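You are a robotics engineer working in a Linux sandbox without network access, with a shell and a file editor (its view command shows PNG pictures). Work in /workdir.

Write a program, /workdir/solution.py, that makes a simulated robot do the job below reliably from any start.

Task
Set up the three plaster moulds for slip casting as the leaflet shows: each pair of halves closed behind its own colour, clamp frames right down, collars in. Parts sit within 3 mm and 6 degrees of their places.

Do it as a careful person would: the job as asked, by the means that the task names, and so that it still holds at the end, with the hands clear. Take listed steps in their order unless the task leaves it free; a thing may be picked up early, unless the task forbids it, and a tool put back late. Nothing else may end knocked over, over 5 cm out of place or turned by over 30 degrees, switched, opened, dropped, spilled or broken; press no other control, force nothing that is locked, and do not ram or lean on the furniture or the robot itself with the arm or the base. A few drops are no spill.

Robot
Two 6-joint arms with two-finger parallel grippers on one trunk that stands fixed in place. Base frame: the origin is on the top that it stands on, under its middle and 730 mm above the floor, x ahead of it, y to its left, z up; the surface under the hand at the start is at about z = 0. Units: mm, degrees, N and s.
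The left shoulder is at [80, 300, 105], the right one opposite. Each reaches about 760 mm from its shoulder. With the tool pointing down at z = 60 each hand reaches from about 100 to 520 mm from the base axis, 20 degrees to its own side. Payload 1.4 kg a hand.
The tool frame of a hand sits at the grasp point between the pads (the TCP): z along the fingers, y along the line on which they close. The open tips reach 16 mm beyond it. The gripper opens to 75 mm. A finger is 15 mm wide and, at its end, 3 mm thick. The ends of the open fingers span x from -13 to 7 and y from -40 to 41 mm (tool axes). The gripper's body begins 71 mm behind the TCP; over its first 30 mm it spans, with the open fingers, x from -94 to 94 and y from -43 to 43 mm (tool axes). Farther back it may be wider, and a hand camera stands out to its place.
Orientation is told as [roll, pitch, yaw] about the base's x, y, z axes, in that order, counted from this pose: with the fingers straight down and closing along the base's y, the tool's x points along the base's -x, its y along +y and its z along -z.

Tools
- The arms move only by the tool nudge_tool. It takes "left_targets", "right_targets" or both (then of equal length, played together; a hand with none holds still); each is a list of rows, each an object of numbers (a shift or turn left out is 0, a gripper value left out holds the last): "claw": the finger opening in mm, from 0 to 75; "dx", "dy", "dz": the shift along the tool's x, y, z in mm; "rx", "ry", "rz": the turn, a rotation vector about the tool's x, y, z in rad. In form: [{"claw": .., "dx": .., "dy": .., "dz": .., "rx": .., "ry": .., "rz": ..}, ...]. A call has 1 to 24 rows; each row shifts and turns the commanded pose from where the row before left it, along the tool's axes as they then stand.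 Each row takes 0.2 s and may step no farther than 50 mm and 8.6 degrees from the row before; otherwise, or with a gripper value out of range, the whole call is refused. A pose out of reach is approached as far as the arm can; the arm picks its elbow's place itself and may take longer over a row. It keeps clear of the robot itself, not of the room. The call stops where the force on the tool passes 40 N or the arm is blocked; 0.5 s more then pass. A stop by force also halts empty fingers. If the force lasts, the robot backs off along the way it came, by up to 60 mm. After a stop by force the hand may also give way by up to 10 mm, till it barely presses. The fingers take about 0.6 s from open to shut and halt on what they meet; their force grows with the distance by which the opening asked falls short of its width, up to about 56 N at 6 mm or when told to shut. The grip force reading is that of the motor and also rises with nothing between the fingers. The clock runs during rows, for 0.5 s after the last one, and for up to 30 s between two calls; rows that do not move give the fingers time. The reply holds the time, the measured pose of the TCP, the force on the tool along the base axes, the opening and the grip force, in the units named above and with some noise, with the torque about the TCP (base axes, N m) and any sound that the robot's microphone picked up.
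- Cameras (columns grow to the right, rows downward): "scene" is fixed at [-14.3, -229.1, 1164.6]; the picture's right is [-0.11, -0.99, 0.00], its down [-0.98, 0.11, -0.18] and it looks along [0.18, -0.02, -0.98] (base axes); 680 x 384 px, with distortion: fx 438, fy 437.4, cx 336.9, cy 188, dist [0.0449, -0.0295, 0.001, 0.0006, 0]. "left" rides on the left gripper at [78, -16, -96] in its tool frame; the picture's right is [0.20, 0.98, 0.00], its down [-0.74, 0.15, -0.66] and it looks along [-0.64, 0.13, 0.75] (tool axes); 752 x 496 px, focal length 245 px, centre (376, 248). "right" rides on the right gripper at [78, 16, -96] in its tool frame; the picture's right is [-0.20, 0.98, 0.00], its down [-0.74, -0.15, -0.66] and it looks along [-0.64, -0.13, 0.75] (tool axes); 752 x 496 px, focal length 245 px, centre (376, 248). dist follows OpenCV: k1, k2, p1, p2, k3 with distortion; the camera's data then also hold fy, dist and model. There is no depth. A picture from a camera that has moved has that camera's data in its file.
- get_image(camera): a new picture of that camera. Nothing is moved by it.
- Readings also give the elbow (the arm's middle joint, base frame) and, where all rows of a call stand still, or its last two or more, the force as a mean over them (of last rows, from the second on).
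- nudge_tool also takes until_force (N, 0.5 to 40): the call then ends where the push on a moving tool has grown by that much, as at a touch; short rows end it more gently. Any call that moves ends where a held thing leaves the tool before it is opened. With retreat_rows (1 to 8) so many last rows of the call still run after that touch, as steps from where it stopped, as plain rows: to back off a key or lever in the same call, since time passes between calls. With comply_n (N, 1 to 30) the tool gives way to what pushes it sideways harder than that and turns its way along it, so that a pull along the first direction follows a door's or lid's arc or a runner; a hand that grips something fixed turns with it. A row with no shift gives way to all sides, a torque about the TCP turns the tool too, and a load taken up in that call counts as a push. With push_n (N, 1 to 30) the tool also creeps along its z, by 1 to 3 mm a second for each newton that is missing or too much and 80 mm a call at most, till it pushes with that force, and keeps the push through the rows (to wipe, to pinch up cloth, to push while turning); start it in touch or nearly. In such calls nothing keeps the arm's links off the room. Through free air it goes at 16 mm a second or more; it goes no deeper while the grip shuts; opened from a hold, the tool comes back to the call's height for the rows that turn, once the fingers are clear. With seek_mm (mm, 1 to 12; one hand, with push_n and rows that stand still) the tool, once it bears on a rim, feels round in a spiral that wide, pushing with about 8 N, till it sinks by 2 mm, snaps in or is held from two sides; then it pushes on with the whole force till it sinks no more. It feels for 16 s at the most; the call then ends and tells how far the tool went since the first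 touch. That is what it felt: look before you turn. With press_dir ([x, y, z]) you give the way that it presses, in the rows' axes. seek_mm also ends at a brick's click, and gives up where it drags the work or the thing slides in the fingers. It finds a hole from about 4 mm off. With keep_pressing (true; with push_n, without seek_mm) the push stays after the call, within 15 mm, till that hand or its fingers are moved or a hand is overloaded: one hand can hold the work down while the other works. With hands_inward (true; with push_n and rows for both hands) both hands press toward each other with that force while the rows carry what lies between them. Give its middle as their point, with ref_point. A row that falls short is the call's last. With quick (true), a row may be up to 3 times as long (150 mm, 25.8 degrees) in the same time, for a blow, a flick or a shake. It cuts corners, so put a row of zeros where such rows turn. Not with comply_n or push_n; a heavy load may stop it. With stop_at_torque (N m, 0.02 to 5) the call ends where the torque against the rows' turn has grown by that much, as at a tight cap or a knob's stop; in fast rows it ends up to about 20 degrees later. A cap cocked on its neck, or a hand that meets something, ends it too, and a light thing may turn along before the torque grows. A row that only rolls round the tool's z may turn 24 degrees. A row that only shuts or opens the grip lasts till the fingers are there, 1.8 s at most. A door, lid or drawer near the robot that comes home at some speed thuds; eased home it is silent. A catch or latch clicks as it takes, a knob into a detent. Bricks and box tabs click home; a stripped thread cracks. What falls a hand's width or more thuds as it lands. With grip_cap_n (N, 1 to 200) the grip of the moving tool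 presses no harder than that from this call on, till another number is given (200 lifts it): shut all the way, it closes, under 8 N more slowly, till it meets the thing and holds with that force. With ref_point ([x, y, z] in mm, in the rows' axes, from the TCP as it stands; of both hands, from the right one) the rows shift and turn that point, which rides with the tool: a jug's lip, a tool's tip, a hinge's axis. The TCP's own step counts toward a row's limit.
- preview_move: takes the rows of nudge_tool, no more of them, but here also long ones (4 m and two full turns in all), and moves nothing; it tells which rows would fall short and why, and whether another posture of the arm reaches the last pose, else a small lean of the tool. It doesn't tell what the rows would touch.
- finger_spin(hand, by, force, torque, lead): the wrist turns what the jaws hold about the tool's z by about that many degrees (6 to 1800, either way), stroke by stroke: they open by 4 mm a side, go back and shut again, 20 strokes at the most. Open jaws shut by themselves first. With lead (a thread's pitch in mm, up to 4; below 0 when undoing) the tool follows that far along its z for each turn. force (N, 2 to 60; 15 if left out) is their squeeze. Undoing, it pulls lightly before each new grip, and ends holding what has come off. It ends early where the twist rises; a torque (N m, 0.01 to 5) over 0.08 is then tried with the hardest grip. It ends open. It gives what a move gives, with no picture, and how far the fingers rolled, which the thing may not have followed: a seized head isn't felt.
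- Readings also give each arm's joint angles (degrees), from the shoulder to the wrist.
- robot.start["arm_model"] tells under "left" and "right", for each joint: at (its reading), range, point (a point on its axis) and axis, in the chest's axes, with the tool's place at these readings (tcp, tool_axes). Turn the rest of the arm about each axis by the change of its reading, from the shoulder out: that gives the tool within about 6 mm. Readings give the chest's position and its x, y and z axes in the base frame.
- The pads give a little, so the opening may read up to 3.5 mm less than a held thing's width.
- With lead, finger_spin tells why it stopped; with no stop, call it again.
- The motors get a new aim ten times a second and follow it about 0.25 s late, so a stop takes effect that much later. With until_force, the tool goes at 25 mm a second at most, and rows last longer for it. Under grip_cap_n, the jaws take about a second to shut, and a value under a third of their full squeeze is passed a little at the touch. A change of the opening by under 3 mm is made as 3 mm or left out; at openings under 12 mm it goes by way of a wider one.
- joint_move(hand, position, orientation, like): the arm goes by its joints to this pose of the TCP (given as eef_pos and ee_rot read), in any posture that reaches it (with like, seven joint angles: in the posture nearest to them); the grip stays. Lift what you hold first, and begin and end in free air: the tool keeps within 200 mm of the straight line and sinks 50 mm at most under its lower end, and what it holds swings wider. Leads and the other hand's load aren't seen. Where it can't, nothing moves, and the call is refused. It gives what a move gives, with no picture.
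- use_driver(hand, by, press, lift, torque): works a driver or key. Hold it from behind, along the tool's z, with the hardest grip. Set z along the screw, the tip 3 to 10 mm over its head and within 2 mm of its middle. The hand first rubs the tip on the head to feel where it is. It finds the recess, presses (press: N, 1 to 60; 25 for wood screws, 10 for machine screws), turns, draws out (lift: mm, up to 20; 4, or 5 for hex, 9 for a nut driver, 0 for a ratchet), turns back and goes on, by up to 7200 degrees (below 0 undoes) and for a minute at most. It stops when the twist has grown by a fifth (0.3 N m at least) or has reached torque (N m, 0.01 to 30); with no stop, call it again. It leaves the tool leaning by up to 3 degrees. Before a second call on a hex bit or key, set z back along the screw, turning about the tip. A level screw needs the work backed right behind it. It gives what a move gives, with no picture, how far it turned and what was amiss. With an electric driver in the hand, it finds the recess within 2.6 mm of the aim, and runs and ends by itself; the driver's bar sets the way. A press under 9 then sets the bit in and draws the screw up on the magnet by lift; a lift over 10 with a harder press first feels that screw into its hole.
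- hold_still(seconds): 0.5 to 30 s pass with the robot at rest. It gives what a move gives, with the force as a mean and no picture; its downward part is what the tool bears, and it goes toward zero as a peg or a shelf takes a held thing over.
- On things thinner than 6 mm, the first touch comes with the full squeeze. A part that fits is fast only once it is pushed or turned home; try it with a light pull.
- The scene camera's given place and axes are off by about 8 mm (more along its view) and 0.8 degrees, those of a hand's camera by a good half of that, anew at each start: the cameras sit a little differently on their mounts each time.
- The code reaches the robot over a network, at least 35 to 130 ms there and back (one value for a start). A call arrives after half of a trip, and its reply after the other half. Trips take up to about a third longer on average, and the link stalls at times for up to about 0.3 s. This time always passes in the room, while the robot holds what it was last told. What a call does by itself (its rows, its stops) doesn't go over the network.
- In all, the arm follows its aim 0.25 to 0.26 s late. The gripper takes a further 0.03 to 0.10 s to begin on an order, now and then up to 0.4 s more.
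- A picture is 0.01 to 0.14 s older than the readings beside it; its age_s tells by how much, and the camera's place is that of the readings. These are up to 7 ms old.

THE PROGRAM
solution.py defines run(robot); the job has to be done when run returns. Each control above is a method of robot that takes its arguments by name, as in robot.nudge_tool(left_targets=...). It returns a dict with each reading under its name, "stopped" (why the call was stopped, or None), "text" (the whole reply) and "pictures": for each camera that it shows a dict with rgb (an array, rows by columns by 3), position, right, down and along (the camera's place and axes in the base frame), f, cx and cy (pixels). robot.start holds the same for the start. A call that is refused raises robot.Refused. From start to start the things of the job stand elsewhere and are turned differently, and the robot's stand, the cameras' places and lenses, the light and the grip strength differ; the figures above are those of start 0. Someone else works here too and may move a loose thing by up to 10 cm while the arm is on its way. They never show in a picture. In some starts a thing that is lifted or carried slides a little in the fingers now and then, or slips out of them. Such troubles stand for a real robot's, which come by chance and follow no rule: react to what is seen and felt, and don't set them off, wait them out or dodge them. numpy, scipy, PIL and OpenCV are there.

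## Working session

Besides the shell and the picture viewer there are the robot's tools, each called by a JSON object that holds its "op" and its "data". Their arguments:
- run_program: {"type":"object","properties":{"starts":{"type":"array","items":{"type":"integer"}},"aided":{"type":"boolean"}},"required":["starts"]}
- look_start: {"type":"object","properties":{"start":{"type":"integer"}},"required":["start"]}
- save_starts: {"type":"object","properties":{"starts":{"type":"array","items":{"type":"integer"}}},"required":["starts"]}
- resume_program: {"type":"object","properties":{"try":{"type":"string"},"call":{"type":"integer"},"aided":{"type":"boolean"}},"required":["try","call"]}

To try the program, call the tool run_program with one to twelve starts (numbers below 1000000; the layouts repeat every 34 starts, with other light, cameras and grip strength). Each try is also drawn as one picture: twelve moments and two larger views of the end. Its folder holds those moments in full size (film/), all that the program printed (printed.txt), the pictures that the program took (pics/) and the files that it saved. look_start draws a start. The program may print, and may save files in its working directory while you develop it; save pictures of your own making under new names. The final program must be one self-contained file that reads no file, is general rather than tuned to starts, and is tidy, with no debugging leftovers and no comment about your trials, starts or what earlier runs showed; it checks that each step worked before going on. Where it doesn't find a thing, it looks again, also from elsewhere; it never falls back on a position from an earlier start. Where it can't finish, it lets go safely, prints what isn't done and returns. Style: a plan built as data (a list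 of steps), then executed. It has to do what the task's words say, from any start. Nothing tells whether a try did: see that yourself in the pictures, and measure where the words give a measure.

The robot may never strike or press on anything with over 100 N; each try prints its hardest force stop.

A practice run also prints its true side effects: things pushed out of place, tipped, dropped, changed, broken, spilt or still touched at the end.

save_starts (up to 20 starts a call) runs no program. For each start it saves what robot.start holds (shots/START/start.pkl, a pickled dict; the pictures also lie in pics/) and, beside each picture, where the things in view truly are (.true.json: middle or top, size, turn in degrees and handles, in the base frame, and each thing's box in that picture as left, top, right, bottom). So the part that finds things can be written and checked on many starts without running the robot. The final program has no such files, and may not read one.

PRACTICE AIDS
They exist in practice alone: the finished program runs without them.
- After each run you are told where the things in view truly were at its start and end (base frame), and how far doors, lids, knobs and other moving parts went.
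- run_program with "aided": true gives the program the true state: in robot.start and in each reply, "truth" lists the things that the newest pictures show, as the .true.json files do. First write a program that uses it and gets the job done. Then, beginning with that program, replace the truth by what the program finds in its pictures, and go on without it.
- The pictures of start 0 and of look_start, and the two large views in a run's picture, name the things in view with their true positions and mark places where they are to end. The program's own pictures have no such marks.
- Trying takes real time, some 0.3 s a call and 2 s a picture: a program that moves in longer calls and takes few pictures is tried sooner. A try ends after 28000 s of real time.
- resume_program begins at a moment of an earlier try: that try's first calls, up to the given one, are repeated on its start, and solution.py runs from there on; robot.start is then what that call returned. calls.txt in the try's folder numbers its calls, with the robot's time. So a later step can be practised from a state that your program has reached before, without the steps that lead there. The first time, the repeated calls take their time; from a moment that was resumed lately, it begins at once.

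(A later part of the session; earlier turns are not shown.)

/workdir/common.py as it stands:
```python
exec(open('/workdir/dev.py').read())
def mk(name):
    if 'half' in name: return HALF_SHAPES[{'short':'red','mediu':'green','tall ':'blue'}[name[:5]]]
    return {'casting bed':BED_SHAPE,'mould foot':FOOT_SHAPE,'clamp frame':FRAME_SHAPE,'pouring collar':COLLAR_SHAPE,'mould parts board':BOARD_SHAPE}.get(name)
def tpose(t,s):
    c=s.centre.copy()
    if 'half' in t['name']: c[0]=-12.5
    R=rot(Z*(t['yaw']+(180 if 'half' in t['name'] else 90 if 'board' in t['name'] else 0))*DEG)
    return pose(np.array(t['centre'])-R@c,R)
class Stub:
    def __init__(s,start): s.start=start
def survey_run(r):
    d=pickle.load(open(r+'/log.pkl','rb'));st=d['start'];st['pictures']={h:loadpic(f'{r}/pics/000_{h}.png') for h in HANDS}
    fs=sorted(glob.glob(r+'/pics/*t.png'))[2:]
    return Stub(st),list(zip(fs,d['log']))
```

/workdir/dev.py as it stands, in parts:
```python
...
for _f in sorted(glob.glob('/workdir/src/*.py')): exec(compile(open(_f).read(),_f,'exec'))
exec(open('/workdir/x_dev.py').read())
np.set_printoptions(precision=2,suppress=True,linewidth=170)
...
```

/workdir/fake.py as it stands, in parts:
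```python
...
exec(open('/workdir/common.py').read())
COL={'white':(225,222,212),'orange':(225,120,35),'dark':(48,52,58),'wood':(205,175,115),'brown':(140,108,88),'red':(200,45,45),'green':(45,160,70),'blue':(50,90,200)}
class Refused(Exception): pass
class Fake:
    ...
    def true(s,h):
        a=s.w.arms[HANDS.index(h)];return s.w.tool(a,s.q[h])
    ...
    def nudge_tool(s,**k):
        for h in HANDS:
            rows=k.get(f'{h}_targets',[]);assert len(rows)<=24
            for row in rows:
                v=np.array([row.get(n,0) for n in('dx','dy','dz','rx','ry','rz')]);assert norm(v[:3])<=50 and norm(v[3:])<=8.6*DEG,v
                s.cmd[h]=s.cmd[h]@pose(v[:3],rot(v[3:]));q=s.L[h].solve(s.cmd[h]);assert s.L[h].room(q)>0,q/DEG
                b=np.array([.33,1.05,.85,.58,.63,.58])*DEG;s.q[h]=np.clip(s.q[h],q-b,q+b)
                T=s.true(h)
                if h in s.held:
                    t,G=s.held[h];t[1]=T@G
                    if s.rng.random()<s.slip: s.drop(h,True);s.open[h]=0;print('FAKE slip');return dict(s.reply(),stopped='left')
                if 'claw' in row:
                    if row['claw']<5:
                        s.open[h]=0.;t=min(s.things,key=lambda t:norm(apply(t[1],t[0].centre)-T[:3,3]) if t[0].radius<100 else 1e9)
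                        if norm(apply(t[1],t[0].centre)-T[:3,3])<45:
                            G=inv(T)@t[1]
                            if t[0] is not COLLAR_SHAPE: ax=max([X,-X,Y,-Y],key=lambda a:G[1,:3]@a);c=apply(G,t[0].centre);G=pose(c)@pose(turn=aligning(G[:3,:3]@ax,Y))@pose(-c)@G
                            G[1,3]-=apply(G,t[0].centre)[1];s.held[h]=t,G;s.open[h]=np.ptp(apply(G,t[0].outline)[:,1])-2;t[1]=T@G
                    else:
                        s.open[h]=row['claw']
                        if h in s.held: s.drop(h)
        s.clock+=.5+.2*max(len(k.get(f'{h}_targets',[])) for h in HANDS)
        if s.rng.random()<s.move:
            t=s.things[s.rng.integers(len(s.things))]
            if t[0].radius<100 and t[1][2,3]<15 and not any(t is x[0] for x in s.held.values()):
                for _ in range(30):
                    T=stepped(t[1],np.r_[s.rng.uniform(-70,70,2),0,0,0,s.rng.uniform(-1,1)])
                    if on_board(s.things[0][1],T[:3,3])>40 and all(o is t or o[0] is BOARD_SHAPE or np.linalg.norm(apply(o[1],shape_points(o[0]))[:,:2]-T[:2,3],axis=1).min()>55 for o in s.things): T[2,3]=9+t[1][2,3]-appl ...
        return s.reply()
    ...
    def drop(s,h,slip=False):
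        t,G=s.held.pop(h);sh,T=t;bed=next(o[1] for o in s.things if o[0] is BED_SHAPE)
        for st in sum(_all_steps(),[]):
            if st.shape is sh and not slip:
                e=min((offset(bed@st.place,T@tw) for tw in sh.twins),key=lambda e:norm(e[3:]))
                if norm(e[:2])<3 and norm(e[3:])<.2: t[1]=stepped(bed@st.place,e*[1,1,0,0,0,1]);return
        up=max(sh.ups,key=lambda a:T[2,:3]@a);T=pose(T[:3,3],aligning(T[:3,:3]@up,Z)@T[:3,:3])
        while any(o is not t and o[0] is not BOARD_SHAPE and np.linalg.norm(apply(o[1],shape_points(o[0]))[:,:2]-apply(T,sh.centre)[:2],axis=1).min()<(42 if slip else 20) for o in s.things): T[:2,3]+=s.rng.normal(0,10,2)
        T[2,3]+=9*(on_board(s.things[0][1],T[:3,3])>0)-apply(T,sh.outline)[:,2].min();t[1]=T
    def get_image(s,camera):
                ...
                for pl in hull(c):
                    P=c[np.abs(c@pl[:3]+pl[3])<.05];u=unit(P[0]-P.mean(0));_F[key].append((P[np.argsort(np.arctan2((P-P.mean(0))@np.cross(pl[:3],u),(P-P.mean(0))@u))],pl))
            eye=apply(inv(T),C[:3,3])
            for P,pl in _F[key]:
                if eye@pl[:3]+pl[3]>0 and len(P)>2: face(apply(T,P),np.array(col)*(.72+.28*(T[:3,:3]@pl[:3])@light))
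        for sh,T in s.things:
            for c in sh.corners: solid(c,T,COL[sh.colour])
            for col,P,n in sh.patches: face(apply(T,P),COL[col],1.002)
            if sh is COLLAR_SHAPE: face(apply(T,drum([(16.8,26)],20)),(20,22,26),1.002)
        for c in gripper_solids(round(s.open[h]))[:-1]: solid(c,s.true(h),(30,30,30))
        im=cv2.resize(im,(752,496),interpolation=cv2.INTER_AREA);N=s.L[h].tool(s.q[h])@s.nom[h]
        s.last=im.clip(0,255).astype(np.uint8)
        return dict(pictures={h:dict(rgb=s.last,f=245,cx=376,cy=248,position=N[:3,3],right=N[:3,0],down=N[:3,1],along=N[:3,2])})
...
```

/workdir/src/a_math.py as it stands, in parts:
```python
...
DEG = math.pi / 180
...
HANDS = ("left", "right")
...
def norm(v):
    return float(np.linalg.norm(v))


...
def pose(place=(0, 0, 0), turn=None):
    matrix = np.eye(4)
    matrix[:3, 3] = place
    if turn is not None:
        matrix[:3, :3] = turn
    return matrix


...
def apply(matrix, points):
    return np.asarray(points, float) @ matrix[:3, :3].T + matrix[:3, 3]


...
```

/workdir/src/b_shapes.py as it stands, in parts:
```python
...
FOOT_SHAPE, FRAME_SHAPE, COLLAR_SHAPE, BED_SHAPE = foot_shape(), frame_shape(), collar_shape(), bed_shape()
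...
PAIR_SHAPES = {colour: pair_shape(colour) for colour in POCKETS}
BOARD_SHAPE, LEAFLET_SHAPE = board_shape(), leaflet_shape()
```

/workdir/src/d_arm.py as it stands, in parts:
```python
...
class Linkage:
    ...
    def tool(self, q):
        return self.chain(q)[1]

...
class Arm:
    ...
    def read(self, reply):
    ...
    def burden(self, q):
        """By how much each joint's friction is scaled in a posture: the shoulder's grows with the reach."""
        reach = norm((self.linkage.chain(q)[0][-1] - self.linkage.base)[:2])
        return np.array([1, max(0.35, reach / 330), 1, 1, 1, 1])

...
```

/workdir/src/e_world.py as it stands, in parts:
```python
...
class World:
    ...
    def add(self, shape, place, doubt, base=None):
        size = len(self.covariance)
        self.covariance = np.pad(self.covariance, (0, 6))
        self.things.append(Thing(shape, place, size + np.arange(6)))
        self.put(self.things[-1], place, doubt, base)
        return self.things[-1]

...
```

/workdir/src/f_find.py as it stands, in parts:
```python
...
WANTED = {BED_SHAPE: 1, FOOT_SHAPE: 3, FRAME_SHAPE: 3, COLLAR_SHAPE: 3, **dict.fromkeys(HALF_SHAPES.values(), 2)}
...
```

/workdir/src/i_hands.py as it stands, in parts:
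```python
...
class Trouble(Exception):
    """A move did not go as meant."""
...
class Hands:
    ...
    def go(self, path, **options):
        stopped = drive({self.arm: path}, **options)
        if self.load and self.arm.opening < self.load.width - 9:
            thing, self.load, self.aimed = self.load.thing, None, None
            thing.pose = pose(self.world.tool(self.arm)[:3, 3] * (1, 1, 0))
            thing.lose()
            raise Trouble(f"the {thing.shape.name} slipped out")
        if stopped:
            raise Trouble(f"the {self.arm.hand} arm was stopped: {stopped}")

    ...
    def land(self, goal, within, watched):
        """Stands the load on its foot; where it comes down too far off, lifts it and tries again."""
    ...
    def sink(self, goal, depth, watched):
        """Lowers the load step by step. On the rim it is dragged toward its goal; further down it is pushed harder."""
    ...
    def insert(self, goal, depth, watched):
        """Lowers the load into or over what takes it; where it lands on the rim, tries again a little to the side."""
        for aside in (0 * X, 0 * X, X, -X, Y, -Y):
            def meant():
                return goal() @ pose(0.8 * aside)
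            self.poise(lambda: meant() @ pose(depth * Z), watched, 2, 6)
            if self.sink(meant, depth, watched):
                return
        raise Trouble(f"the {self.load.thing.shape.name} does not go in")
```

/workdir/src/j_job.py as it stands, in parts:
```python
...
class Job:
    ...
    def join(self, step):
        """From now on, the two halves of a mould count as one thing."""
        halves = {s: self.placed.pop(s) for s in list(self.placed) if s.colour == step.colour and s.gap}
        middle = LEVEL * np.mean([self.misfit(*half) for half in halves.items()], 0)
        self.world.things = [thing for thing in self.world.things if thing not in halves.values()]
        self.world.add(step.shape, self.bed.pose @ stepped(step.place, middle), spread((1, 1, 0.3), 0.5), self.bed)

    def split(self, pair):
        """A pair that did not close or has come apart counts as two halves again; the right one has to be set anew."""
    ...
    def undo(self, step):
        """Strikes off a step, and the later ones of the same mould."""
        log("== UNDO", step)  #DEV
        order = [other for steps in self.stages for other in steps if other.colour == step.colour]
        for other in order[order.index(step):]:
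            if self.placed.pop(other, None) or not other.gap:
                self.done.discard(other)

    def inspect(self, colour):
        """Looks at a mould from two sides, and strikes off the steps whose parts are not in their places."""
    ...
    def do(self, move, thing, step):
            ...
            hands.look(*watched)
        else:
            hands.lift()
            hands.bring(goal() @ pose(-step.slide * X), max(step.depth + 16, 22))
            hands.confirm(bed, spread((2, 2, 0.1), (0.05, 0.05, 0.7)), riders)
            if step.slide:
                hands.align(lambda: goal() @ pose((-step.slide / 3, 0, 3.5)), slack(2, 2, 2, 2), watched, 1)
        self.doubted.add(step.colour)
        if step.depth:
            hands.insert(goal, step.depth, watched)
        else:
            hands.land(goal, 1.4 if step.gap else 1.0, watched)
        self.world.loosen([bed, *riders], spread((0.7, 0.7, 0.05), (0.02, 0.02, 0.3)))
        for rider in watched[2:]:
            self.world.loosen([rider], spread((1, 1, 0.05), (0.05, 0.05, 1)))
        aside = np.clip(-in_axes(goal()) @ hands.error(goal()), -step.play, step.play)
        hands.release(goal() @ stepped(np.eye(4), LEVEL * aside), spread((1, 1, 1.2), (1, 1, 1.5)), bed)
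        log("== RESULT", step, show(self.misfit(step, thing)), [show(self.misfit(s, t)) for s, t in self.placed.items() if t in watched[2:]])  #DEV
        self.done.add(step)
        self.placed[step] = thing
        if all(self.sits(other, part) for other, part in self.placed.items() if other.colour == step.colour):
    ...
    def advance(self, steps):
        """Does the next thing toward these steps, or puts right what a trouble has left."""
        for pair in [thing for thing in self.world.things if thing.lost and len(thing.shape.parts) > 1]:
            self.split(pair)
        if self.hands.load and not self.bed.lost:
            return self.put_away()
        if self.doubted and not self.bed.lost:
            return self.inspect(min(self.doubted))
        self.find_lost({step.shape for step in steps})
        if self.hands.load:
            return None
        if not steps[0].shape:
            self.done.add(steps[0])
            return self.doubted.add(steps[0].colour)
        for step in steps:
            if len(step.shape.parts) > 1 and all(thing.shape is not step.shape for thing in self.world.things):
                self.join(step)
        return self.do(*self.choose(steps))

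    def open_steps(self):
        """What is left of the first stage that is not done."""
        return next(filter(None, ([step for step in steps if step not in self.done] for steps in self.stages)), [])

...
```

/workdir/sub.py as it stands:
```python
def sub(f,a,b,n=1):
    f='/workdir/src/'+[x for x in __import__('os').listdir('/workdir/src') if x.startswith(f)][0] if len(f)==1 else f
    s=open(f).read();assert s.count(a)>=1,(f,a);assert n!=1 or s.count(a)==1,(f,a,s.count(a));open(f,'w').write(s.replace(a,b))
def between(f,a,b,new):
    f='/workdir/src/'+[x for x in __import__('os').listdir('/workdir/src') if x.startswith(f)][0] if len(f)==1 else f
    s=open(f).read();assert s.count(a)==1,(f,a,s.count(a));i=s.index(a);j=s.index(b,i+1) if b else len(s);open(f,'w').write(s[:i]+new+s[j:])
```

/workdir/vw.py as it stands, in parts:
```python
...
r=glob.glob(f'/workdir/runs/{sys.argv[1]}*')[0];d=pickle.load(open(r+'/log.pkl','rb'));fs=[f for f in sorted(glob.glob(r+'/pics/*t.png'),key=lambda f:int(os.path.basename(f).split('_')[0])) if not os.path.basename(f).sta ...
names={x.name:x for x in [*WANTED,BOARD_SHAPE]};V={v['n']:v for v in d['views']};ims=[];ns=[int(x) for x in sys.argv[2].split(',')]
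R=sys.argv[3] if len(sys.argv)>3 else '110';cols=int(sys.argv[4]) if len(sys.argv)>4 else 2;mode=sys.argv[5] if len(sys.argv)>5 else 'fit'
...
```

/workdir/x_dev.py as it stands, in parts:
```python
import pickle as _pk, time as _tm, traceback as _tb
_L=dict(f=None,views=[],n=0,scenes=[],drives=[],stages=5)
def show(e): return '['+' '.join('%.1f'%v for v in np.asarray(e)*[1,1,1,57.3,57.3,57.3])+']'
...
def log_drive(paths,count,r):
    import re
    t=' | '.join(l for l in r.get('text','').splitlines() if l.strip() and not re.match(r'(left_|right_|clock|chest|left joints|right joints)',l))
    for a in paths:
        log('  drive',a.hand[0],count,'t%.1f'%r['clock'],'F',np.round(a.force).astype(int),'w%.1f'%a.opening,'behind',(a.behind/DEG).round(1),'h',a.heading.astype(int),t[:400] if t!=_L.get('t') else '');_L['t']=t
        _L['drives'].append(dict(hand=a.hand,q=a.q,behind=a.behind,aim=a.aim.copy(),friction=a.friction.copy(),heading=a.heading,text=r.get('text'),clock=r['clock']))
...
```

```bash
cd /workdir && export OMP_NUM_THREADS=1 OPENBLAS_NUM_THREADS=1; python - <<'E'
exec(open('/workdir/sub.py').read())
sub('j','''        if not steps[0].shape:
            self.done.add(steps[0])
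            return self.doubted.add(steps[0].colour)
        for step in steps:
            if len(step.shape.parts) > 1 and all(thing.shape is not step.shape for thing in self.world.things):
                self.join(step)
''','''        if not steps[0].shape:
            self.inspect(steps[0].colour)
            return self.done.update(steps[:self.open_steps() == steps])
        if len(steps[0].shape.parts) > 1 and all(thing.shape is not steps[0].shape for thing in self.world.things):
            self.join(steps[0])
''')
sub('j','''        if step.depth:
            hands.insert(goal, step.depth, watched)
        else:
            hands.land(goal, 1.4 if step.gap else 1.0, watched)
''','''        if not step.depth:
            hands.land(goal, 1.4 if step.gap else 1.0, watched)
        elif not hands.insert(goal, step.depth, watched):
            if step.shape is FRAME_SHAPE:
                self.undo(self.step(step.fits, step.colour))
            raise Trouble(f"the {step} does not go in")
''')
sub('i','''            if self.sink(meant, depth, watched):
                return
        raise Trouble(f"the {self.load.thing.shape.name} does not go in")
''','''            if self.sink(meant, depth, watched):
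                return True
        return False
''')
sub('i','''            thing, self.load, self.aimed = self.load.thing, None, None
            thing.pose = pose(self.world.tool(self.arm)[:3, 3] * (1, 1, 0))
''','''            thing, thing.pose = self.load.thing, self.world.tool(self.arm) @ self.load.pose
            self.load = self.aimed = None
''')
sub('/workdir/fake.py',"'dark':(48,52,58)","'dark':(54,49,45)")
sub('/workdir/fake.py',"(20,22,26)","(24,21,19)")
sub('/workdir/fake.py',"                        if norm(apply(t[1],t[0].centre)-T[:3,3])<45:\n","""                        tw=[o for o in s.things if o[0] is t[0] and 'half' in t[0].name and norm(o[1][:3,3]-t[1][:3,3])<8]
                        if len(tw)==2 and abs(T[:3,1]@t[1][:3,0])>.9:
                            bed=next(o[1] for o in s.things if o[0] is BED_SHAPE);tw.sort(key=lambda o:-o[1][:3,0]@bed[:3,0]);t=tw[0];t[1][:3,3]=(t[1][:3,3]+tw[1][1][:3,3])/2
                            t[0]=PAIR_SHAPES[t[0].name.split()[0]];s.things=[o for o in s.things if o is not tw[1]]
                        if norm(apply(t[1],t[0].centre)-T[:3,3])<45:
""")
sub('/workdir/fake.py',"s.open[h]=np.ptp(apply(G,t[0].outline)[:,1])-2","s.open[h]=49.3 if 'pair' in t[0].name else np.ptp(apply(G,t[0].outline)[:,1])-2")
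sub('/workdir/fake.py',"b=np.array([.33,1.05,.85,.58,.63,.58])*DEG;","b=np.array([.27,.97,.85,.58,.63,.52])*DEG*s.w.arms[HANDS.index(h)].burden(q);q0=s.q[h];")
sub('/workdir/fake.py',"                    t,G=s.held[h];t[1]=T@G\n","""                    t,G=s.held[h];bed=next(o[1] for o in s.things if o[0] is BED_SHAPE)
                    for st in sum(_all_steps(),[]):
                        if st.shape is t[0] and norm(((bed@st.place)-T@G)[:2,3])<5:
                            while ((T@G)-bed@st.place)[2,3]<0: s.q[h][1]-=.02*DEG;T=s.true(h)
                    t[1]=T@G
""")
sub('/workdir/fake.py',"if norm(e[:2])<3 and","if norm(e[:2])<5 and")
sub('/workdir/x_dev.py',"    for a in paths:\n","    if r['clock']>_L.get('cap',1e9): raise RuntimeError('clock cap')\n    for a in paths:\n")
sub('/workdir/x_dev.py',"stages=5)","cap=globals().get('CAP',1750))")
sub('/workdir/vw.py',"[*WANTED,BOARD_SHAPE]","[*WANTED,BOARD_SHAPE,*PAIR_SHAPES.values()]")
E
(time python fake.py 112) > /tmp/o1 2>&1 &
(time python fake.py 105) > /tmp/o2 2>&1 ; wait; cat /tmp/o1 /tmp/o2; grep "==" -A0 /tmp/f112/log.txt | grep -v "^--" | cut -c1-130 | tail -42; tail -12 /tmp/f105/log.txt | cut -c1-150
```

```text
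All three moulds are set up.
clock 1057.4999999999984

real	4m49.875s
user	4m43.575s
sys	0m3.207s
All three moulds are set up.
clock 948.1999999999987

real	4m6.593s
user	3m59.338s
sys	0m4.800s
== SEEN foot of the red mould [0.6 -0.7 0.2 -0.1 0.0 0.1] [0.82]
== SEEN closed pair of the red mould [0.5 -0.5 -0.7 -0.2 -0.1 0.4] [0.66, 0.56]
== SEEN frame of the red mould [-0.3 -2.4 -0.0 -0.2 0.2 0.1] [0.96, 0.97]
== DO collar of the red mould left True 1.20 [437. 382.  22.] 20
== RESULT collar of the red mould [0.8 1.9 -0.5 -0.0 -0.0 0.0] ['[0.9 2.1 -0.0 -0.1 -0.1 0.1]', '[-0.3 -2.4 -0.3 -0.1 0.2 -0.2]']
== DO collar of the blue mould left True 1.20 [441. 156.  22.] 20
== RESULT collar of the blue mould [0.6 0.3 -0.7 -0.1 -0.2 -0.0] ['[0.2 0.5 0.2 0.4 0.0 -0.0]', '[0.8 0.3 -0.3 -0.2 -0.1 -0.2]']
== DO collar of the green mould left True 1.20 [451. 273.  22.] 20
== RESULT collar of the green mould [0.3 -0.1 -0.9 -0.1 0.0 0.0] ['[0.4 -0.9 -0.3 -0.4 -0.0 0.6]', '[-0.1 0.4 -0.1 -0.2 0.2 0.1]']
== SEEN foot of the red mould [0.6 -0.7 0.2 -0.1 0.0 0.1] [0.91, 0.43]
== SEEN closed pair of the red mould [0.8 2.1 -0.3 -0.1 -0.1 0.1] [0.59, 0.69]
== SEEN frame of the red mould [-0.2 -2.7 0.1 -0.3 0.2 0.1] [0.96, 0.95]
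== UNDO frame of the red mould
== SEEN collar of the red mould [1.0 1.8 -0.3 0.0 -0.1 0.0] [0.95, 0.94]
== DO collar right False 3.30 [359. -21.  87.] 20
== DO frame of the red mould left True 1.80 [359. -16.  69.] 20
== RESULT frame of the red mould [0.8 2.5 0.5 -0.2 0.1 0.2] ['[1.1 1.4 -0.2 -0.0 -0.4 0.1]']
== DO collar of the red mould right True 1.20 [425. -83.  22.] 20
== RESULT collar of the red mould [0.7 1.8 -0.5 0.0 -0.1 0.0] ['[0.9 2.2 -0.0 0.1 -0.3 0.2]', '[1.1 2.9 -0.0 -0.1 -0.2 0.2]']
== SEEN foot of the red mould [0.4 -0.8 0.2 -0.0 0.0 0.2] [0.44, 0.92]
== SEEN closed pair of the red mould [0.7 2.2 -0.7 0.1 -0.4 0.1] [0.77, 0.59]
== SEEN frame of the red mould [1.2 2.6 0.3 -0.1 -0.5 0.1] [0.95, 0.92]
== UNDO frame of the red mould
== SEEN collar of the red mould [0.9 1.6 -0.3 -0.1 -0.2 0.0] [0.98, 0.95]
== DO collar right False 3.30 [359. -21.  87.] 20
== DO frame of the red mould left True 1.80 [359. -22.  69.] 20
== RESULT frame of the red mould [0.6 2.3 0.2 -0.3 -0.1 -0.1] ['[0.9 0.1 -0.3 -0.5 -0.3 0.0]']
== DO collar of the red mould right True 1.20 [425. -83.  22.] 20
== RESULT collar of the red mould [0.9 1.7 -0.5 -0.1 -0.1 0.0] ['[0.6 2.0 -0.4 -0.3 -0.3 0.4]', '[0.9 2.5 -0.0 -0.1 -0.4 0.0]']
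== SEEN foot of the red mould [0.4 -0.9 0.2 -0.0 0.0 0.2] [0.44, 0.91]
== SEEN closed pair of the red mould [0.6 2.2 -0.7 -0.1 -0.3 0.1] [0.75, 0.54]
== SEEN frame of the red mould [0.9 2.3 0.3 -0.2 -0.4 -0.1] [0.96, 0.9]
== SEEN collar of the red mould [1.1 1.7 -0.4 -0.1 -0.1 -0.0] [0.97, 0.94]
== SEEN foot of the blue mould [1.1 0.8 0.1 0.2 0.1 0.1] []
== SEEN closed pair of the blue mould [1.4 0.2 -0.3 0.1 -0.7 0.2] [0.65, 0.83]
== SEEN frame of the blue mould [1.0 0.3 0.1 -0.2 -0.2 -0.2] [0.95, 0.99]
== SEEN collar of the blue mould [0.9 -0.0 -0.4 -0.1 -0.2 0.0] [0.98, 0.96]
== SEEN foot of the green mould [-0.9 -1.1 0.9 -0.0 -0.1 0.2] [0.99]
== SEEN closed pair of the green mould [0.2 -0.0 -0.2 -0.3 -0.0 0.4] [0.73, 0.65]
== SEEN frame of the green mould [0.1 0.5 0.5 -0.2 -0.0 -0.0] [0.95, 0.99]
== SEEN collar of the green mould [0.7 -0.5 -0.4 -0.2 -0.1 0.0] [0.97, 0.86]
== END cpu 285.62
travel left [array([215., 104., 200.]), array([251., 491., 205.]), array([251., 491., 205.])]
  drive l 26 t937.1 F [0 0 0] w75.0 behind [ 0.3  0.8 -0.9  0.6  0.6 -0.5] h [ 1  1 -1  1  1 -1] 
travel right [array([ 251., -491.,  205.]), array([265.,  55., 160.]), array([265.,  55., 160.])]
  drive r 25 t943.1 F [0 0 0] w75.0 behind [ 0.3  1.1 -0.8 -0.6  0.6  0.5] h [ 1  1 -1 -1  1  1] 
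look 305 bed:92 colla:97 frame:96 green:74 board:88 foot:87 colla:85
== SEEN foot of the green mould [-2.2 -1.3 0.4 0.1 -0.4 -0.0] [0.88]
== SEEN closed pair of the green mould [-1.4 -1.5 -0.4 0.3 -0.3 0.0] [0.67, 0.75]
== SEEN frame of the green mould [-1.3 -1.5 -0.1 -0.2 0.3 -0.4] [0.91, 0.97]
== SEEN collar of the green mould [-1.0 -1.8 -0.2 -0.1 -0.0 -0.0] [0.89, 0.97]
travel right [array([265.,  55., 160.]), array([ 251., -491.,  205.]), array([ 251., -491.,  205.])]
  drive r 23 t948.2 F [0 0 0] w75.0 behind [-0.3 -0.8  0.9  0.6  0.6  0.5] h [-1 -1  1  1  1  1] 
== END cpu 243.02
```

{"op": "run_program", "data": {"starts": [102,115,116,130,105,112,121,110,117,108]}}

```text
start 102: the program ran to its end; ended at 653 s after 483 calls; force stops 0; side effects: none; picture: runs/017_start102/film.png
truly, at the start (base frame, mm): casting bed middle [108.0, -158.0, 17.0], turned 169.0 degrees; mould foot middle [104.0, -34.0, 17.0], turned 43.0 degrees; short mould half middle [285.0, -539.0, 32.0], turned -91.0 degrees; clamp frame middle [184.0, -578.0, 17.0], turned -91.0 degrees; pouring collar middle [385.0, -131.0, 22.0], turned 4.0 degrees; mould foot middle [170.0, -659.0, 18.0], turned 78.0 degrees; tall mould half middle [192.0, -464.0, 44.0], turned -72.0 degrees; tall mould half middle [260.0, 139.0, 44.0], turned 10.0 degrees; clamp frame middle [386.0, -492.0, 17.0], turned -91.0 degrees; pouring collar middle [394.0, 23.0, 22.0], turned -91.0 degrees; mould foot middle [178.0, 159.0, 19.0], turned 15.0 degrees; medium mould half middle [308.0, -645.0, 38.0], turned 33.0 degrees; medium mould half middle [294.0, 43.0, 38.0], turned -91.0 degrees; clamp frame middle [384.0, -587.0, 17.0], turned -91.0 degrees; pouring collar middle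 [377.0, 111.0, 22.0], turned -68.0 degrees; mould parts board middle [290.0, -250.0, 5.0], turned -91.0 degrees
truly, at the end (base frame, mm): casting bed middle [111.0, -158.0, 17.0], turned 172.0 degrees; mould foot middle [85.0, 2.0, 12.0], turned 19.0 degrees; short mould half middle [196.0, -37.0, 32.0], turned -105.0 degrees; short mould half middle [285.0, -536.0, 32.0], turned -86.0 degrees; clamp frame middle [185.0, -578.0, 17.0], turned -91.0 degrees; pouring collar middle [385.0, -131.0, 22.0], turned 4.0 degrees; mould foot middle [197.0, -279.0, 21.0], turned 110.0 degrees; tall mould half middle [193.0, -464.0, 44.0], turned -72.0 degrees; tall mould half middle [261.0, 139.0, 44.0], turned 10.0 degrees; clamp frame middle [386.0, -492.0, 17.0], turned -91.0 degrees; pouring collar middle [394.0, 23.0, 22.0], turned -91.0 degrees; medium mould half middle [272.0, -680.0, 17.0], turned -91.0 degrees; medium mould half middle [295.0, 43.0, 38.0], turned -91.0 degrees; clamp frame middle [427.0, -560.0, 17.0], turned -133.0 degrees; pouring collar middle [377.0, 111.0, 22.0], turned -68.0 degrees; mould parts board middle [290.0, -250.0, 5.0], turned -91.0 degrees
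CRASH

start 115: the program ran to its end; ended at 651 s after 508 calls; force stops 0; side effects: mould half20 is still touched; mould half21 is still touched; picture: runs/017_start115/film.png
truly, at the start (base frame, mm): casting bed middle [236.0, 124.0, 18.0], turned 151.0 degrees; mould foot middle [175.0, 359.0, 18.0], turned -127.0 degrees; short mould half middle [272.0, 393.0, 32.0], turned 16.0 degrees; short mould half middle [368.0, -279.0, 23.0], turned 78.0 degrees; clamp frame middle [255.0, -180.0, 17.0], turned -90.0 degrees; pouring collar middle [470.0, 271.0, 22.0], turned -61.0 degrees; mould foot middle [223.0, -43.0, 21.0], turned -10.0 degrees; tall mould half middle [373.0, -161.0, 44.0], turned -131.0 degrees; tall mould half middle [330.0, 538.0, 44.0], turned -170.0 degrees; clamp frame middle [455.0, -90.0, 17.0], turned -90.0 degrees; pouring collar middle [455.0, 425.0, 22.0], turned -90.0 degrees; mould foot middle [234.0, 541.0, 21.0], turned -142.0 degrees; medium mould half middle [239.0, -276.0, 34.0], turned 3.0 degrees; medium mould half middle [355.0, 443.0, 38.0], turned -90.0 degrees; clamp frame middle [455.0, -185.0, 17.0], turned -90.0 degrees; pouring collar middle [455.0, 500.0, 22.0], turned -90.0 degrees
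truly, at the end (base frame, mm): casting bed middle [235.0, 124.0, 18.0], turned 151.0 degrees; mould foot middle [142.0, 172.0, 32.0], turned -118.0 degrees; short mould half middle [272.0, 393.0, 32.0], turned 16.0 degrees; short mould half middle [368.0, -279.0, 23.0], turned 78.0 degrees; clamp frame middle [116.0, 56.0, 8.0], turned -159.0 degrees; pouring collar middle [470.0, 271.0, 22.0], turned -61.0 degrees; mould foot middle [223.0, -43.0, 21.0], turned -10.0 degrees; tall mould half middle [373.0, -161.0, 44.0], turned -131.0 degrees; tall mould half middle [330.0, 538.0, 44.0], turned -170.0 degrees; clamp frame middle [455.0, -90.0, 17.0], turned -90.0 degrees; pouring collar middle [455.0, 425.0, 22.0], turned -90.0 degrees; mould foot middle [234.0, 541.0, 21.0], turned -142.0 degrees; medium mould half middle [131.0, 178.0, 67.0], turned 151.0 degrees; medium mould half middle [152.0, 166.0, 67.0], turned -29.0 degrees; clamp frame middle [455.0, -185.0, 17.0], turned -90.0 degrees; pouring collar middle [455.0, 500.0, 22.0], turned -90.0 degrees
CRASH

start 116: the program ran to its end; ended at 289 s after 206 calls; force stops 0; side effects: none; picture: runs/017_start116/film.png
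truly, at the start (base frame, mm): casting bed middle [192.0, -122.0, 18.0], turned 172.0 degrees; mould foot middle [175.0, 30.0, 18.0], turned -87.0 degrees; short mould half middle [269.0, 13.0, 32.0], turned 63.0 degrees; short mould half middle [330.0, -438.0, 32.0], turned -49.0 degrees; clamp frame middle [242.0, -521.0, 17.0], turned 24.0 degrees; pouring collar middle [442.0, -79.0, 22.0], turned -50.0 degrees; mould foot middle [176.0, -439.0, 18.0], turned -176.0 degrees; tall mould half middle [255.0, -652.0, 14.0], turned 120.0 degrees; tall mould half middle [355.0, 151.0, 44.0], turned -90.0 degrees; clamp frame middle [471.0, -463.0, 17.0], turned -177.0 degrees; pouring collar middle [448.0, 68.0, 22.0], turned -31.0 degrees; mould foot middle [167.0, 120.0, 17.0], turned 2.0 degrees; medium mould half middle [386.0, -610.0, 35.0], turned -119.0 degrees; medium mould half middle [355.0, 93.0, 38.0], turned -90.0 degrees; clamp frame middle [455.0, -535.0, 17.0], turned -90.0 degrees; pouring collar middle [455.0, 150.0, 22.0], turned -90.0 degrees
truly, at the end (base frame, mm): casting bed middle [192.0, -121.0, 18.0], turned 171.0 degrees; mould foot middle [175.0, 30.0, 17.0], turned -87.0 degrees; short mould half middle [269.0, 13.0, 32.0], turned 63.0 degrees; short mould half middle [330.0, -438.0, 32.0], turned -49.0 degrees; clamp frame middle [242.0, -521.0, 17.0], turned 24.0 degrees; pouring collar middle [442.0, -79.0, 22.0], turned -50.0 degrees; mould foot middle [176.0, -439.0, 18.0], turned -176.0 degrees; tall mould half middle [255.0, -652.0, 14.0], turned 120.0 degrees; tall mould half middle [355.0, 151.0, 44.0], turned -90.0 degrees; clamp frame middle [471.0, -463.0, 17.0], turned -177.0 degrees; pouring collar middle [448.0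, 68.0, 22.0], turned -31.0 degrees; mould foot middle [88.0, -107.0, 26.0], turned -9.0 degrees; medium mould half middle [14.0, -90.0, 25.0], turned -8.0 degrees; medium mould half middle [154.0, -107.0, 41.0], turned 0.0 degrees; clamp frame middle [455.0, -535.0, 17.0], turned -90.0 degrees; pouring collar middle [455.0, 150.0, 22.0], turned -90.0 degrees
Not done: right half of the green mould, closed pair of the green mould, frame of the green mould, collar of the green mould, check of the green mould.

start 130: the program ran to its end; ended at 653 s after 487 calls; force stops 0; side effects: none; picture: runs/017_start130/film.png
truly, at the start (base frame, mm): casting bed middle [191.0, 125.0, 18.0], turned 171.0 degrees; mould foot middle [248.0, 277.0, 21.0], turned -90.0 degrees; short mould half middle [348.0, 276.0, 32.0], turned 90.0 degrees; short mould half middle [332.0, -255.0, 32.0], turned 27.0 degrees; clamp frame middle [252.0, -288.0, 17.0], turned -90.0 degrees; pouring collar middle [455.0, 148.0, 22.0], turned -36.0 degrees; mould foot middle [171.0, -221.0, 18.0], turned 117.0 degrees; tall mould half middle [361.0, 438.0, 44.0], turned 30.0 degrees; clamp frame middle [451.0, -197.0, 17.0], turned -90.0 degrees; pouring collar middle [448.0, 318.0, 22.0], turned -90.0 degrees; mould foot middle [165.0, 325.0, 17.0], turned -90.0 degrees; medium mould half middle [395.0, -426.0, 29.0], turned -152.0 degrees; medium mould half middle [347.0, 336.0, 38.0], turned -90.0 degrees; clamp frame middle [452.0, -292.0, 17.0], turned -90.0 degrees; pouring collar middle [447.0, 393.0, 22.0], turned -90.0 degrees; rust red t-shirt middle [307.0, -547.0, 44.0], its own corners (two of the hem, then the upper outer ends) [[213.0, -555.0, 3.0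], [317.0, -529.0, 2.0], [226.0, -676.0, 12.0], [238.0, -488.0, 1.0]], the middle of its top edge [417.0, -579.0, 5.0], 12% lying open
truly, at the end (base frame, mm): casting bed middle [191.0, 126.0, 18.0], turned 170.0 degrees; mould foot middle [85.0, 142.0, 26.0], turned -100.0 degrees; short mould half middle [348.0, 276.0, 32.0], turned 90.0 degrees; short mould half middle [332.0, -255.0, 32.0], turned 27.0 degrees; clamp frame middle [252.0, -288.0, 17.0], turned -90.0 degrees; pouring collar middle [81.0, 144.0, 95.0], turned -135.0 degrees; mould foot middle [170.0, -221.0, 18.0], turned 117.0 degrees; tall mould half middle [277.0, -170.0, 44.0], turned 104.0 degrees; tall mould half middle [361.0, 438.0, 44.0], turned 30.0 degrees; clamp frame middle [82.0, 143.0, 76.0], turned -9.0 degrees; pouring collar middle [448.0, 318.0, 22.0], turned -90.0 degrees; mould foot middle [165.0, 325.0, 17.0], turned -90.0 degrees; medium mould half middle [70.0, 145.0, 61.0], turned 171.0 degrees; medium mould half middle [96.0, 140.0, 62.0], turned -9.0 degrees; clamp frame middle [452.0, -292.0, 17.0], turned -90.0 degrees; pouring collar middle [447.0, 393.0, 22.0], turned -90.0 degrees
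CRASH

start 105: the program ran to its end; ended at 415 s after 310 calls; force stops 0; side effects: none; picture: runs/017_start105/film.png
truly, at the start (base frame, mm): casting bed middle [230.0, 183.0, 18.0], turned -89.0 degrees; mould foot middle [181.0, 403.0, 21.0], turned -30.0 degrees; short mould half middle [325.0, 418.0, 32.0], turned 91.0 degrees; short mould half middle [126.0, -189.0, 15.0], turned 46.0 degrees; clamp frame middle [233.0, -147.0, 17.0], turned -89.0 degrees; pouring collar middle [430.0, 360.0, 22.0], turned 128.0 degrees; mould foot middle [204.0, -18.0, 21.0], turned -178.0 degrees; tall mould half middle [294.0, -264.0, 15.0], turned 158.0 degrees; tall mould half middle [330.0, 543.0, 44.0], turned 68.0 degrees; clamp frame middle [432.0, -54.0, 17.0], turned -89.0 degrees; pouring collar middle [424.0, 461.0, 22.0], turned -89.0 degrees; mould foot middle [222.0, 587.0, 20.0], turned -172.0 degrees; medium mould half middle [349.0, -187.0, 38.0], turned -151.0 degrees; medium mould half middle [324.0, 478.0, 38.0], turned -89.0 degrees; clamp frame middle [433.0, -149.0, 17.0], turned -89.0 degrees; pouring collar middle [423.0, 536.0, 22.0], turned -89.0 degrees
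truly, at the end (base frame, mm): casting bed middle [231.0, 183.0, 18.0], turned -89.0 degrees; mould foot middle [234.0, 184.0, 32.0], turned -89.0 degrees; short mould half middle [325.0, 418.0, 32.0], turned 91.0 degrees; short mould half middle [126.0, -189.0, 15.0], turned 46.0 degrees; clamp frame middle [233.0, 183.0, 94.0], turned 1.0 degrees; pouring collar middle [430.0, 360.0, 22.0], turned 128.0 degrees; mould foot middle [204.0, -18.0, 21.0], turned -178.0 degrees; tall mould half middle [234.0, 171.0, 73.0], turned -89.0 degrees; tall mould half middle [233.0, 196.0, 73.0], turned 91.0 degrees; clamp frame middle [432.0, -54.0, 17.0], turned -89.0 degrees; pouring collar middle [232.0, 184.0, 113.0], turned 122.0 degrees; mould foot middle [222.0, 588.0, 20.0], turned -172.0 degrees; medium mould half middle [349.0, -187.0, 38.0], turned -151.0 degrees; medium mould half middle [324.0, 478.0, 38.0], turned -89.0 degrees; clamp frame middle [433.0, -149.0, 17.0], turned -89.0 degrees; pouring collar middle [423.0, 536.0, 22.0], turned -89.0 degrees
All three moulds are set up.

start 112: the program ran to its end; ended at 419 s after 302 calls; force stops 0; side effects: none; picture: runs/017_start112/film.png
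truly, at the start (base frame, mm): casting bed middle [265.0, -51.0, 18.0], turned -161.0 degrees; mould foot middle [315.0, 235.0, 21.0], turned 89.0 degrees; short mould half middle [165.0, 151.0, 28.0], turned -130.0 degrees; short mould half middle [170.0, -376.0, 29.0], turned -126.0 degrees; clamp frame middle [255.0, -330.0, 17.0], turned -90.0 degrees; pouring collar middle [446.0, 157.0, 22.0], turned -60.0 degrees; mould foot middle [349.0, -443.0, 12.0], turned -66.0 degrees; tall mould half middle [230.0, -222.0, 44.0], turned -97.0 degrees; tall mould half middle [568.0, 343.0, 15.0], turned -157.0 degrees; clamp frame middle [455.0, -240.0, 17.0], turned -90.0 degrees; pouring collar middle [455.0, 275.0, 22.0], turned -90.0 degrees; mould foot middle [257.0, 388.0, 21.0], turned -130.0 degrees; medium mould half middle [372.0, -240.0, 38.0], turned 133.0 degrees; medium mould half middle [309.0, 302.0, 38.0], turned -89.0 degrees; clamp frame middle [455.0, -335.0, 17.0], turned -90.0 degrees; pouring collar middle [440.0, 384.0, 22.0], turned 147.0 degrees
truly, at the end (base frame, mm): casting bed middle [265.0, -51.0, 18.0], turned -161.0 degrees; short mould half middle [170.0, -376.0, 29.0], turned -126.0 degrees; clamp frame middle [255.0, -330.0, 17.0], turned -90.0 degrees; pouring collar middle [446.0, 157.0, 22.0], turned -60.0 degrees; mould foot middle [349.0, -443.0, 12.0], turned -66.0 degrees; tall mould half middle [277.0, -49.0, 73.0], turned 20.0 degrees; tall mould half middle [253.0, -58.0, 73.0], turned -161.0 degrees; clamp frame middle [455.0, -240.0, 17.0], turned -90.0 degrees; mould foot middle [266.0, -53.0, 32.0], turned 19.0 degrees; medium mould half middle [372.0, -240.0, 38.0], turned 133.0 degrees; medium mould half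 middle [309.0, 302.0, 38.0], turned -89.0 degrees; clamp frame middle [265.0, -54.0, 94.0], turned -160.0 degrees; pouring collar middle [265.0, -54.0, 113.0], turned 155.0 degrees; rust red t-shirt middle [307.0, -597.0, 44.0], its own corners (two of the hem, then the upper outer ends) [[213.0, -605.0, 3.0], [317.0, -579.0, 2.0], [226.0, -726.0, 12.0], [238.0, -538.0, 1.0]], the middle of its top edge [417.0, -629.0, 5.0], 12% lying open
All three moulds are set up.

start 121: the program ran to its end; ended at 506 s after 388 calls; force stops 0; side effects: none; picture: runs/017_start121/film.png
truly, at the start (base frame, mm): casting bed middle [236.0, 65.0, 18.0], turned 17.0 degrees; mould foot middle [235.0, 235.0, 21.0], turned 58.0 degrees; short mould half middle [355.0, 234.0, 32.0], turned 90.0 degrees; short mould half middle [344.0, -304.0, 32.0], turned 170.0 degrees; clamp frame middle [255.0, -330.0, 17.0], turned -90.0 degrees; pouring collar middle [455.0, 200.0, 22.0], turned -90.0 degrees; mould foot middle [264.0, -460.0, 12.0], turned -74.0 degrees; tall mould half middle [169.0, -345.0, 40.0], turned -135.0 degrees; tall mould half middle [378.0, 384.0, 44.0], turned -179.0 degrees; clamp frame middle [443.0, -223.0, 17.0], turned -3.0 degrees; pouring collar middle [455.0, 275.0, 22.0], turned -90.0 degrees; mould foot middle [174.0, 357.0, 17.0], turned -91.0 degrees; medium mould half middle [417.0, -448.0, 29.0], turned -46.0 degrees; medium mould half middle [560.0, 367.0, 14.0], turned -153.0 degrees; clamp frame middle [455.0, -335.0, 17.0], turned -90.0 degrees; pouring collar middle [455.0, 350.0, 22.0], turned -90.0 degrees
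truly, at the end (base frame, mm): casting bed middle [236.0, 65.0, 18.0], turned 17.0 degrees; mould foot middle [134.0, 37.0, 31.0], turned 17.0 degrees; short mould half middle [122.0, 33.0, 61.0], turned -164.0 degrees; short mould half middle [148.0, 41.0, 61.0], turned 16.0 degrees; clamp frame middle [255.0, -330.0, 17.0], turned -90.0 degrees; pouring collar middle [137.0, 38.0, 89.0], turned 137.0 degrees; mould foot middle [264.0, -460.0, 12.0], turned -74.0 degrees; tall mould half middle [169.0, -345.0, 40.0], turned -136.0 degrees; tall mould half middle [378.0, 384.0, 44.0], turned -179.0 degrees; clamp frame middle [116.0, -83.0, 8.0], turned 61.0 degrees; mould foot middle [173.0, 357.0, 17.0], turned -91.0 degrees; medium mould half middle [417.0, -448.0, 29.0], turned -46.0 degrees; clamp frame middle [135.0, 37.0, 70.0], turned -74.0 degrees; pouring collar middle [455.0, 350.0, 22.0], turned -90.0 degrees; rust red t-shirt middle [307.0, -597.0, 44.0], its own corners (two of the hem, then the upper outer ends) [[213.0, -605.0, 3.0], [317.0, -579.0, 2.0], [226.0, -726.0, 12.0], [238.0, -538.0, 1.0]], the middle of its top edge [417.0, -629.0, 5.0], 12% lying open
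All three moulds are set up.

start 110: the program ran to its end; ended at 507 s after 359 calls; force stops 0; side effects: none; picture: runs/017_start110/film.png
truly, at the start (base frame, mm): casting bed middle [230.0, 2.0, 18.0], turned 171.0 degrees; mould foot middle [-9.0, 137.0, 12.0], turned 5.0 degrees; short mould half middle [227.0, 255.0, 32.0], turned 153.0 degrees; clamp frame middle [205.0, -280.0, 17.0], turned -90.0 degrees; pouring collar middle [419.0, 153.0, 22.0], turned -34.0 degrees; mould foot middle [205.0, -138.0, 21.0], turned 117.0 degrees; tall mould half middle [305.0, -176.0, 44.0], turned 90.0 degrees; tall mould half middle [305.0, 401.0, 44.0], turned -90.0 degrees; clamp frame middle [405.0, -190.0, 17.0], turned -90.0 degrees; pouring collar middle [420.0, 327.0, 22.0], turned 170.0 degrees; mould foot middle [120.0, 433.0, 17.0], turned -137.0 degrees; medium mould half middle [305.0, -256.0, 38.0], turned -134.0 degrees; medium mould half middle [305.0, 343.0, 38.0], turned -90.0 degrees; clamp frame middle [427.0, -289.0, 17.0], turned -143.0 degrees; pouring collar middle [405.0, 400.0, 22.0], turned -90.0 degrees; mould parts board middle [305.0, 50.0, 5.0], turned -90.0 degrees
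truly, at the end (base frame, mm): casting bed middle [230.0, 2.0, 18.0], turned 171.0 degrees; mould foot middle [-9.0, 137.0, 12.0], turned 5.0 degrees; short mould half middle [227.0, 255.0, 32.0], turned 153.0 degrees; short mould half middle [212.0, -367.0, 29.0], turned -129.0 degrees; clamp frame middle [126.0, 14.0, 82.0], turned 81.0 degrees; pouring collar middle [126.0, 16.0, 101.0], turned -85.0 degrees; mould foot middle [126.0, 15.0, 32.0], turned 81.0 degrees; tall mould half middle [305.0, -176.0, 44.0], turned 90.0 degrees; tall mould half middle [305.0, 401.0, 44.0], turned -90.0 degrees; clamp frame middle [186.0, 112.0, 17.0], turned 0.0 degrees; pouring collar middle [420.0, 327.0, 22.0], turned 170.0 degrees; mould foot middle [119.0, 433.0, 17.0], turned -137.0 degrees; medium mould half middle [113.0, 17.0, 67.0], turned 171.0 degrees; medium mould half middle [139.0, 13.0, 67.0], turned -9.0 degrees; clamp frame middle [427.0, -289.0, 17.0], turned -143.0 degrees; pouring collar middle [405.0, 400.0, 22.0], turned -90.0 degrees
All three moulds are set up.

start 117: the program ran to its end; ended at 358 s after 276 calls; force stops 0; side effects: none; picture: runs/017_start117/film.png
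truly, at the start (base frame, mm): casting bed middle [244.0, 227.0, 18.0], turned -60.0 degrees; mould foot middle [255.0, 435.0, 21.0], turned -90.0 degrees; short mould half middle [355.0, 434.0, 32.0], turned 90.0 degrees; short mould half middle [278.0, -246.0, 23.0], turned 2.0 degrees; clamp frame middle [255.0, -130.0, 17.0], turned -90.0 degrees; pouring collar middle [460.0, 373.0, 22.0], turned 48.0 degrees; mould foot middle [265.0, -20.0, 21.0], turned -117.0 degrees; tall mould half middle [355.0, -26.0, 44.0], turned 90.0 degrees; tall mould half middle [325.0, 576.0, 44.0], turned 55.0 degrees; clamp frame middle [455.0, -40.0, 17.0], turned -90.0 degrees; pouring collar middle [469.0, 440.0, 22.0], turned 176.0 degrees; mould foot middle [164.0, 499.0, 17.0], turned 168.0 degrees; medium mould half middle [416.0, -267.0, 29.0], turned 88.0 degrees; medium mould half middle [355.0, 493.0, 38.0], turned -90.0 degrees; clamp frame middle [455.0, -116.0, 17.0], turned 13.0 degrees; pouring collar middle [449.0, 612.0, 13.0], turned 171.0 degrees
truly, at the end (base frame, mm): casting bed middle [243.0, 227.0, 18.0], turned -60.0 degrees; mould foot middle [255.0, 435.0, 21.0], turned -90.0 degrees; short mould half middle [186.0, 331.0, 61.0], turned 120.0 degrees; short mould half middle [199.0, 308.0, 61.0], turned -60.0 degrees; clamp frame middle [192.0, 319.0, 70.0], turned 120.0 degrees; pouring collar middle [460.0, 373.0, 22.0], turned 48.0 degrees; mould foot middle [265.0, -20.0, 21.0], turned -117.0 degrees; tall mould half middle [355.0, -26.0, 44.0], turned 90.0 degrees; tall mould half middle [325.0, 576.0, 44.0], turned 55.0 degrees; clamp frame middle [455.0, -40.0, 17.0], turned -90.0 degrees; pouring collar middle [192.0, 321.0, 89.0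], turned 86.0 degrees; mould foot middle [194.0, 319.0, 32.0], turned -150.0 degrees; medium mould half middle [416.0, -267.0, 29.0], turned 88.0 degrees; medium mould half middle [355.0, 493.0, 38.0], turned -90.0 degrees; clamp frame middle [455.0, -116.0, 17.0], turned 13.0 degrees; pouring collar middle [449.0, 612.0, 13.0], turned 171.0 degrees
All three moulds are set up.

start 108: the program ran to its end; ended at 460 s after 336 calls; force stops 0; side effects: none; picture: runs/017_start108/film.png
truly, at the start (base frame, mm): casting bed middle [276.0, -39.0, 18.0], turned -24.0 degrees; mould foot middle [54.0, 145.0, 12.0], turned -6.0 degrees; short mould half middle [355.0, 234.0, 32.0], turned 90.0 degrees; short mould half middle [210.0, -427.0, 15.0], turned 84.0 degrees; clamp frame middle [255.0, -330.0, 17.0], turned -90.0 degrees; pouring collar middle [468.0, 119.0, 22.0], turned -32.0 degrees; mould foot middle [219.0, -220.0, 21.0], turned -16.0 degrees; tall mould half middle [363.0, -449.0, 35.0], turned 57.0 degrees; tall mould half middle [355.0, 351.0, 44.0], turned -90.0 degrees; clamp frame middle [455.0, -240.0, 17.0], turned -90.0 degrees; pouring collar middle [455.0, 275.0, 22.0], turned -90.0 degrees; mould foot middle [253.0, 408.0, 19.0], turned 97.0 degrees; medium mould half middle [363.0, -297.0, 38.0], turned 77.0 degrees; medium mould half middle [355.0, 293.0, 38.0], turned -90.0 degrees; clamp frame middle [455.0, -335.0, 17.0], turned -90.0 degrees; pouring collar middle [466.0, 343.0, 22.0], turned 28.0 degrees
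truly, at the end (base frame, mm): casting bed middle [276.0, -39.0, 18.0], turned -24.0 degrees; mould foot middle [54.0, 145.0, 12.0], turned -6.0 degrees; short mould half middle [355.0, 234.0, 32.0], turned 90.0 degrees; short mould half middle [210.0, -427.0, 15.0], turned 84.0 degrees; clamp frame middle [255.0, -330.0, 17.0], turned -90.0 degrees; pouring collar middle [374.0, -78.0, 101.0], turned -126.0 degrees; mould foot middle [373.0, -77.0, 32.0], turned -114.0 degrees; tall mould half middle [363.0, -449.0, 35.0], turned 57.0 degrees; tall mould half middle [355.0, 351.0, 44.0], turned -90.0 degrees; clamp frame middle [373.0, -78.0, 82.0], turned 157.0 degrees; pouring collar middle [455.0, 275.0, 22.0], turned -90.0 degrees; mould foot middle [253.0, 409.0, 19.0], turned 96.0 degrees; medium mould half middle [361.0, -72.0, 67.0], turned 157.0 degrees; medium mould half middle [385.0, -83.0, 67.0], turned -24.0 degrees; clamp frame middle [455.0, -335.0, 17.0], turned -90.0 degrees; pouring collar middle [466.0, 343.0, 22.0], turned 28.0 degrees
All three moulds are set up.
```

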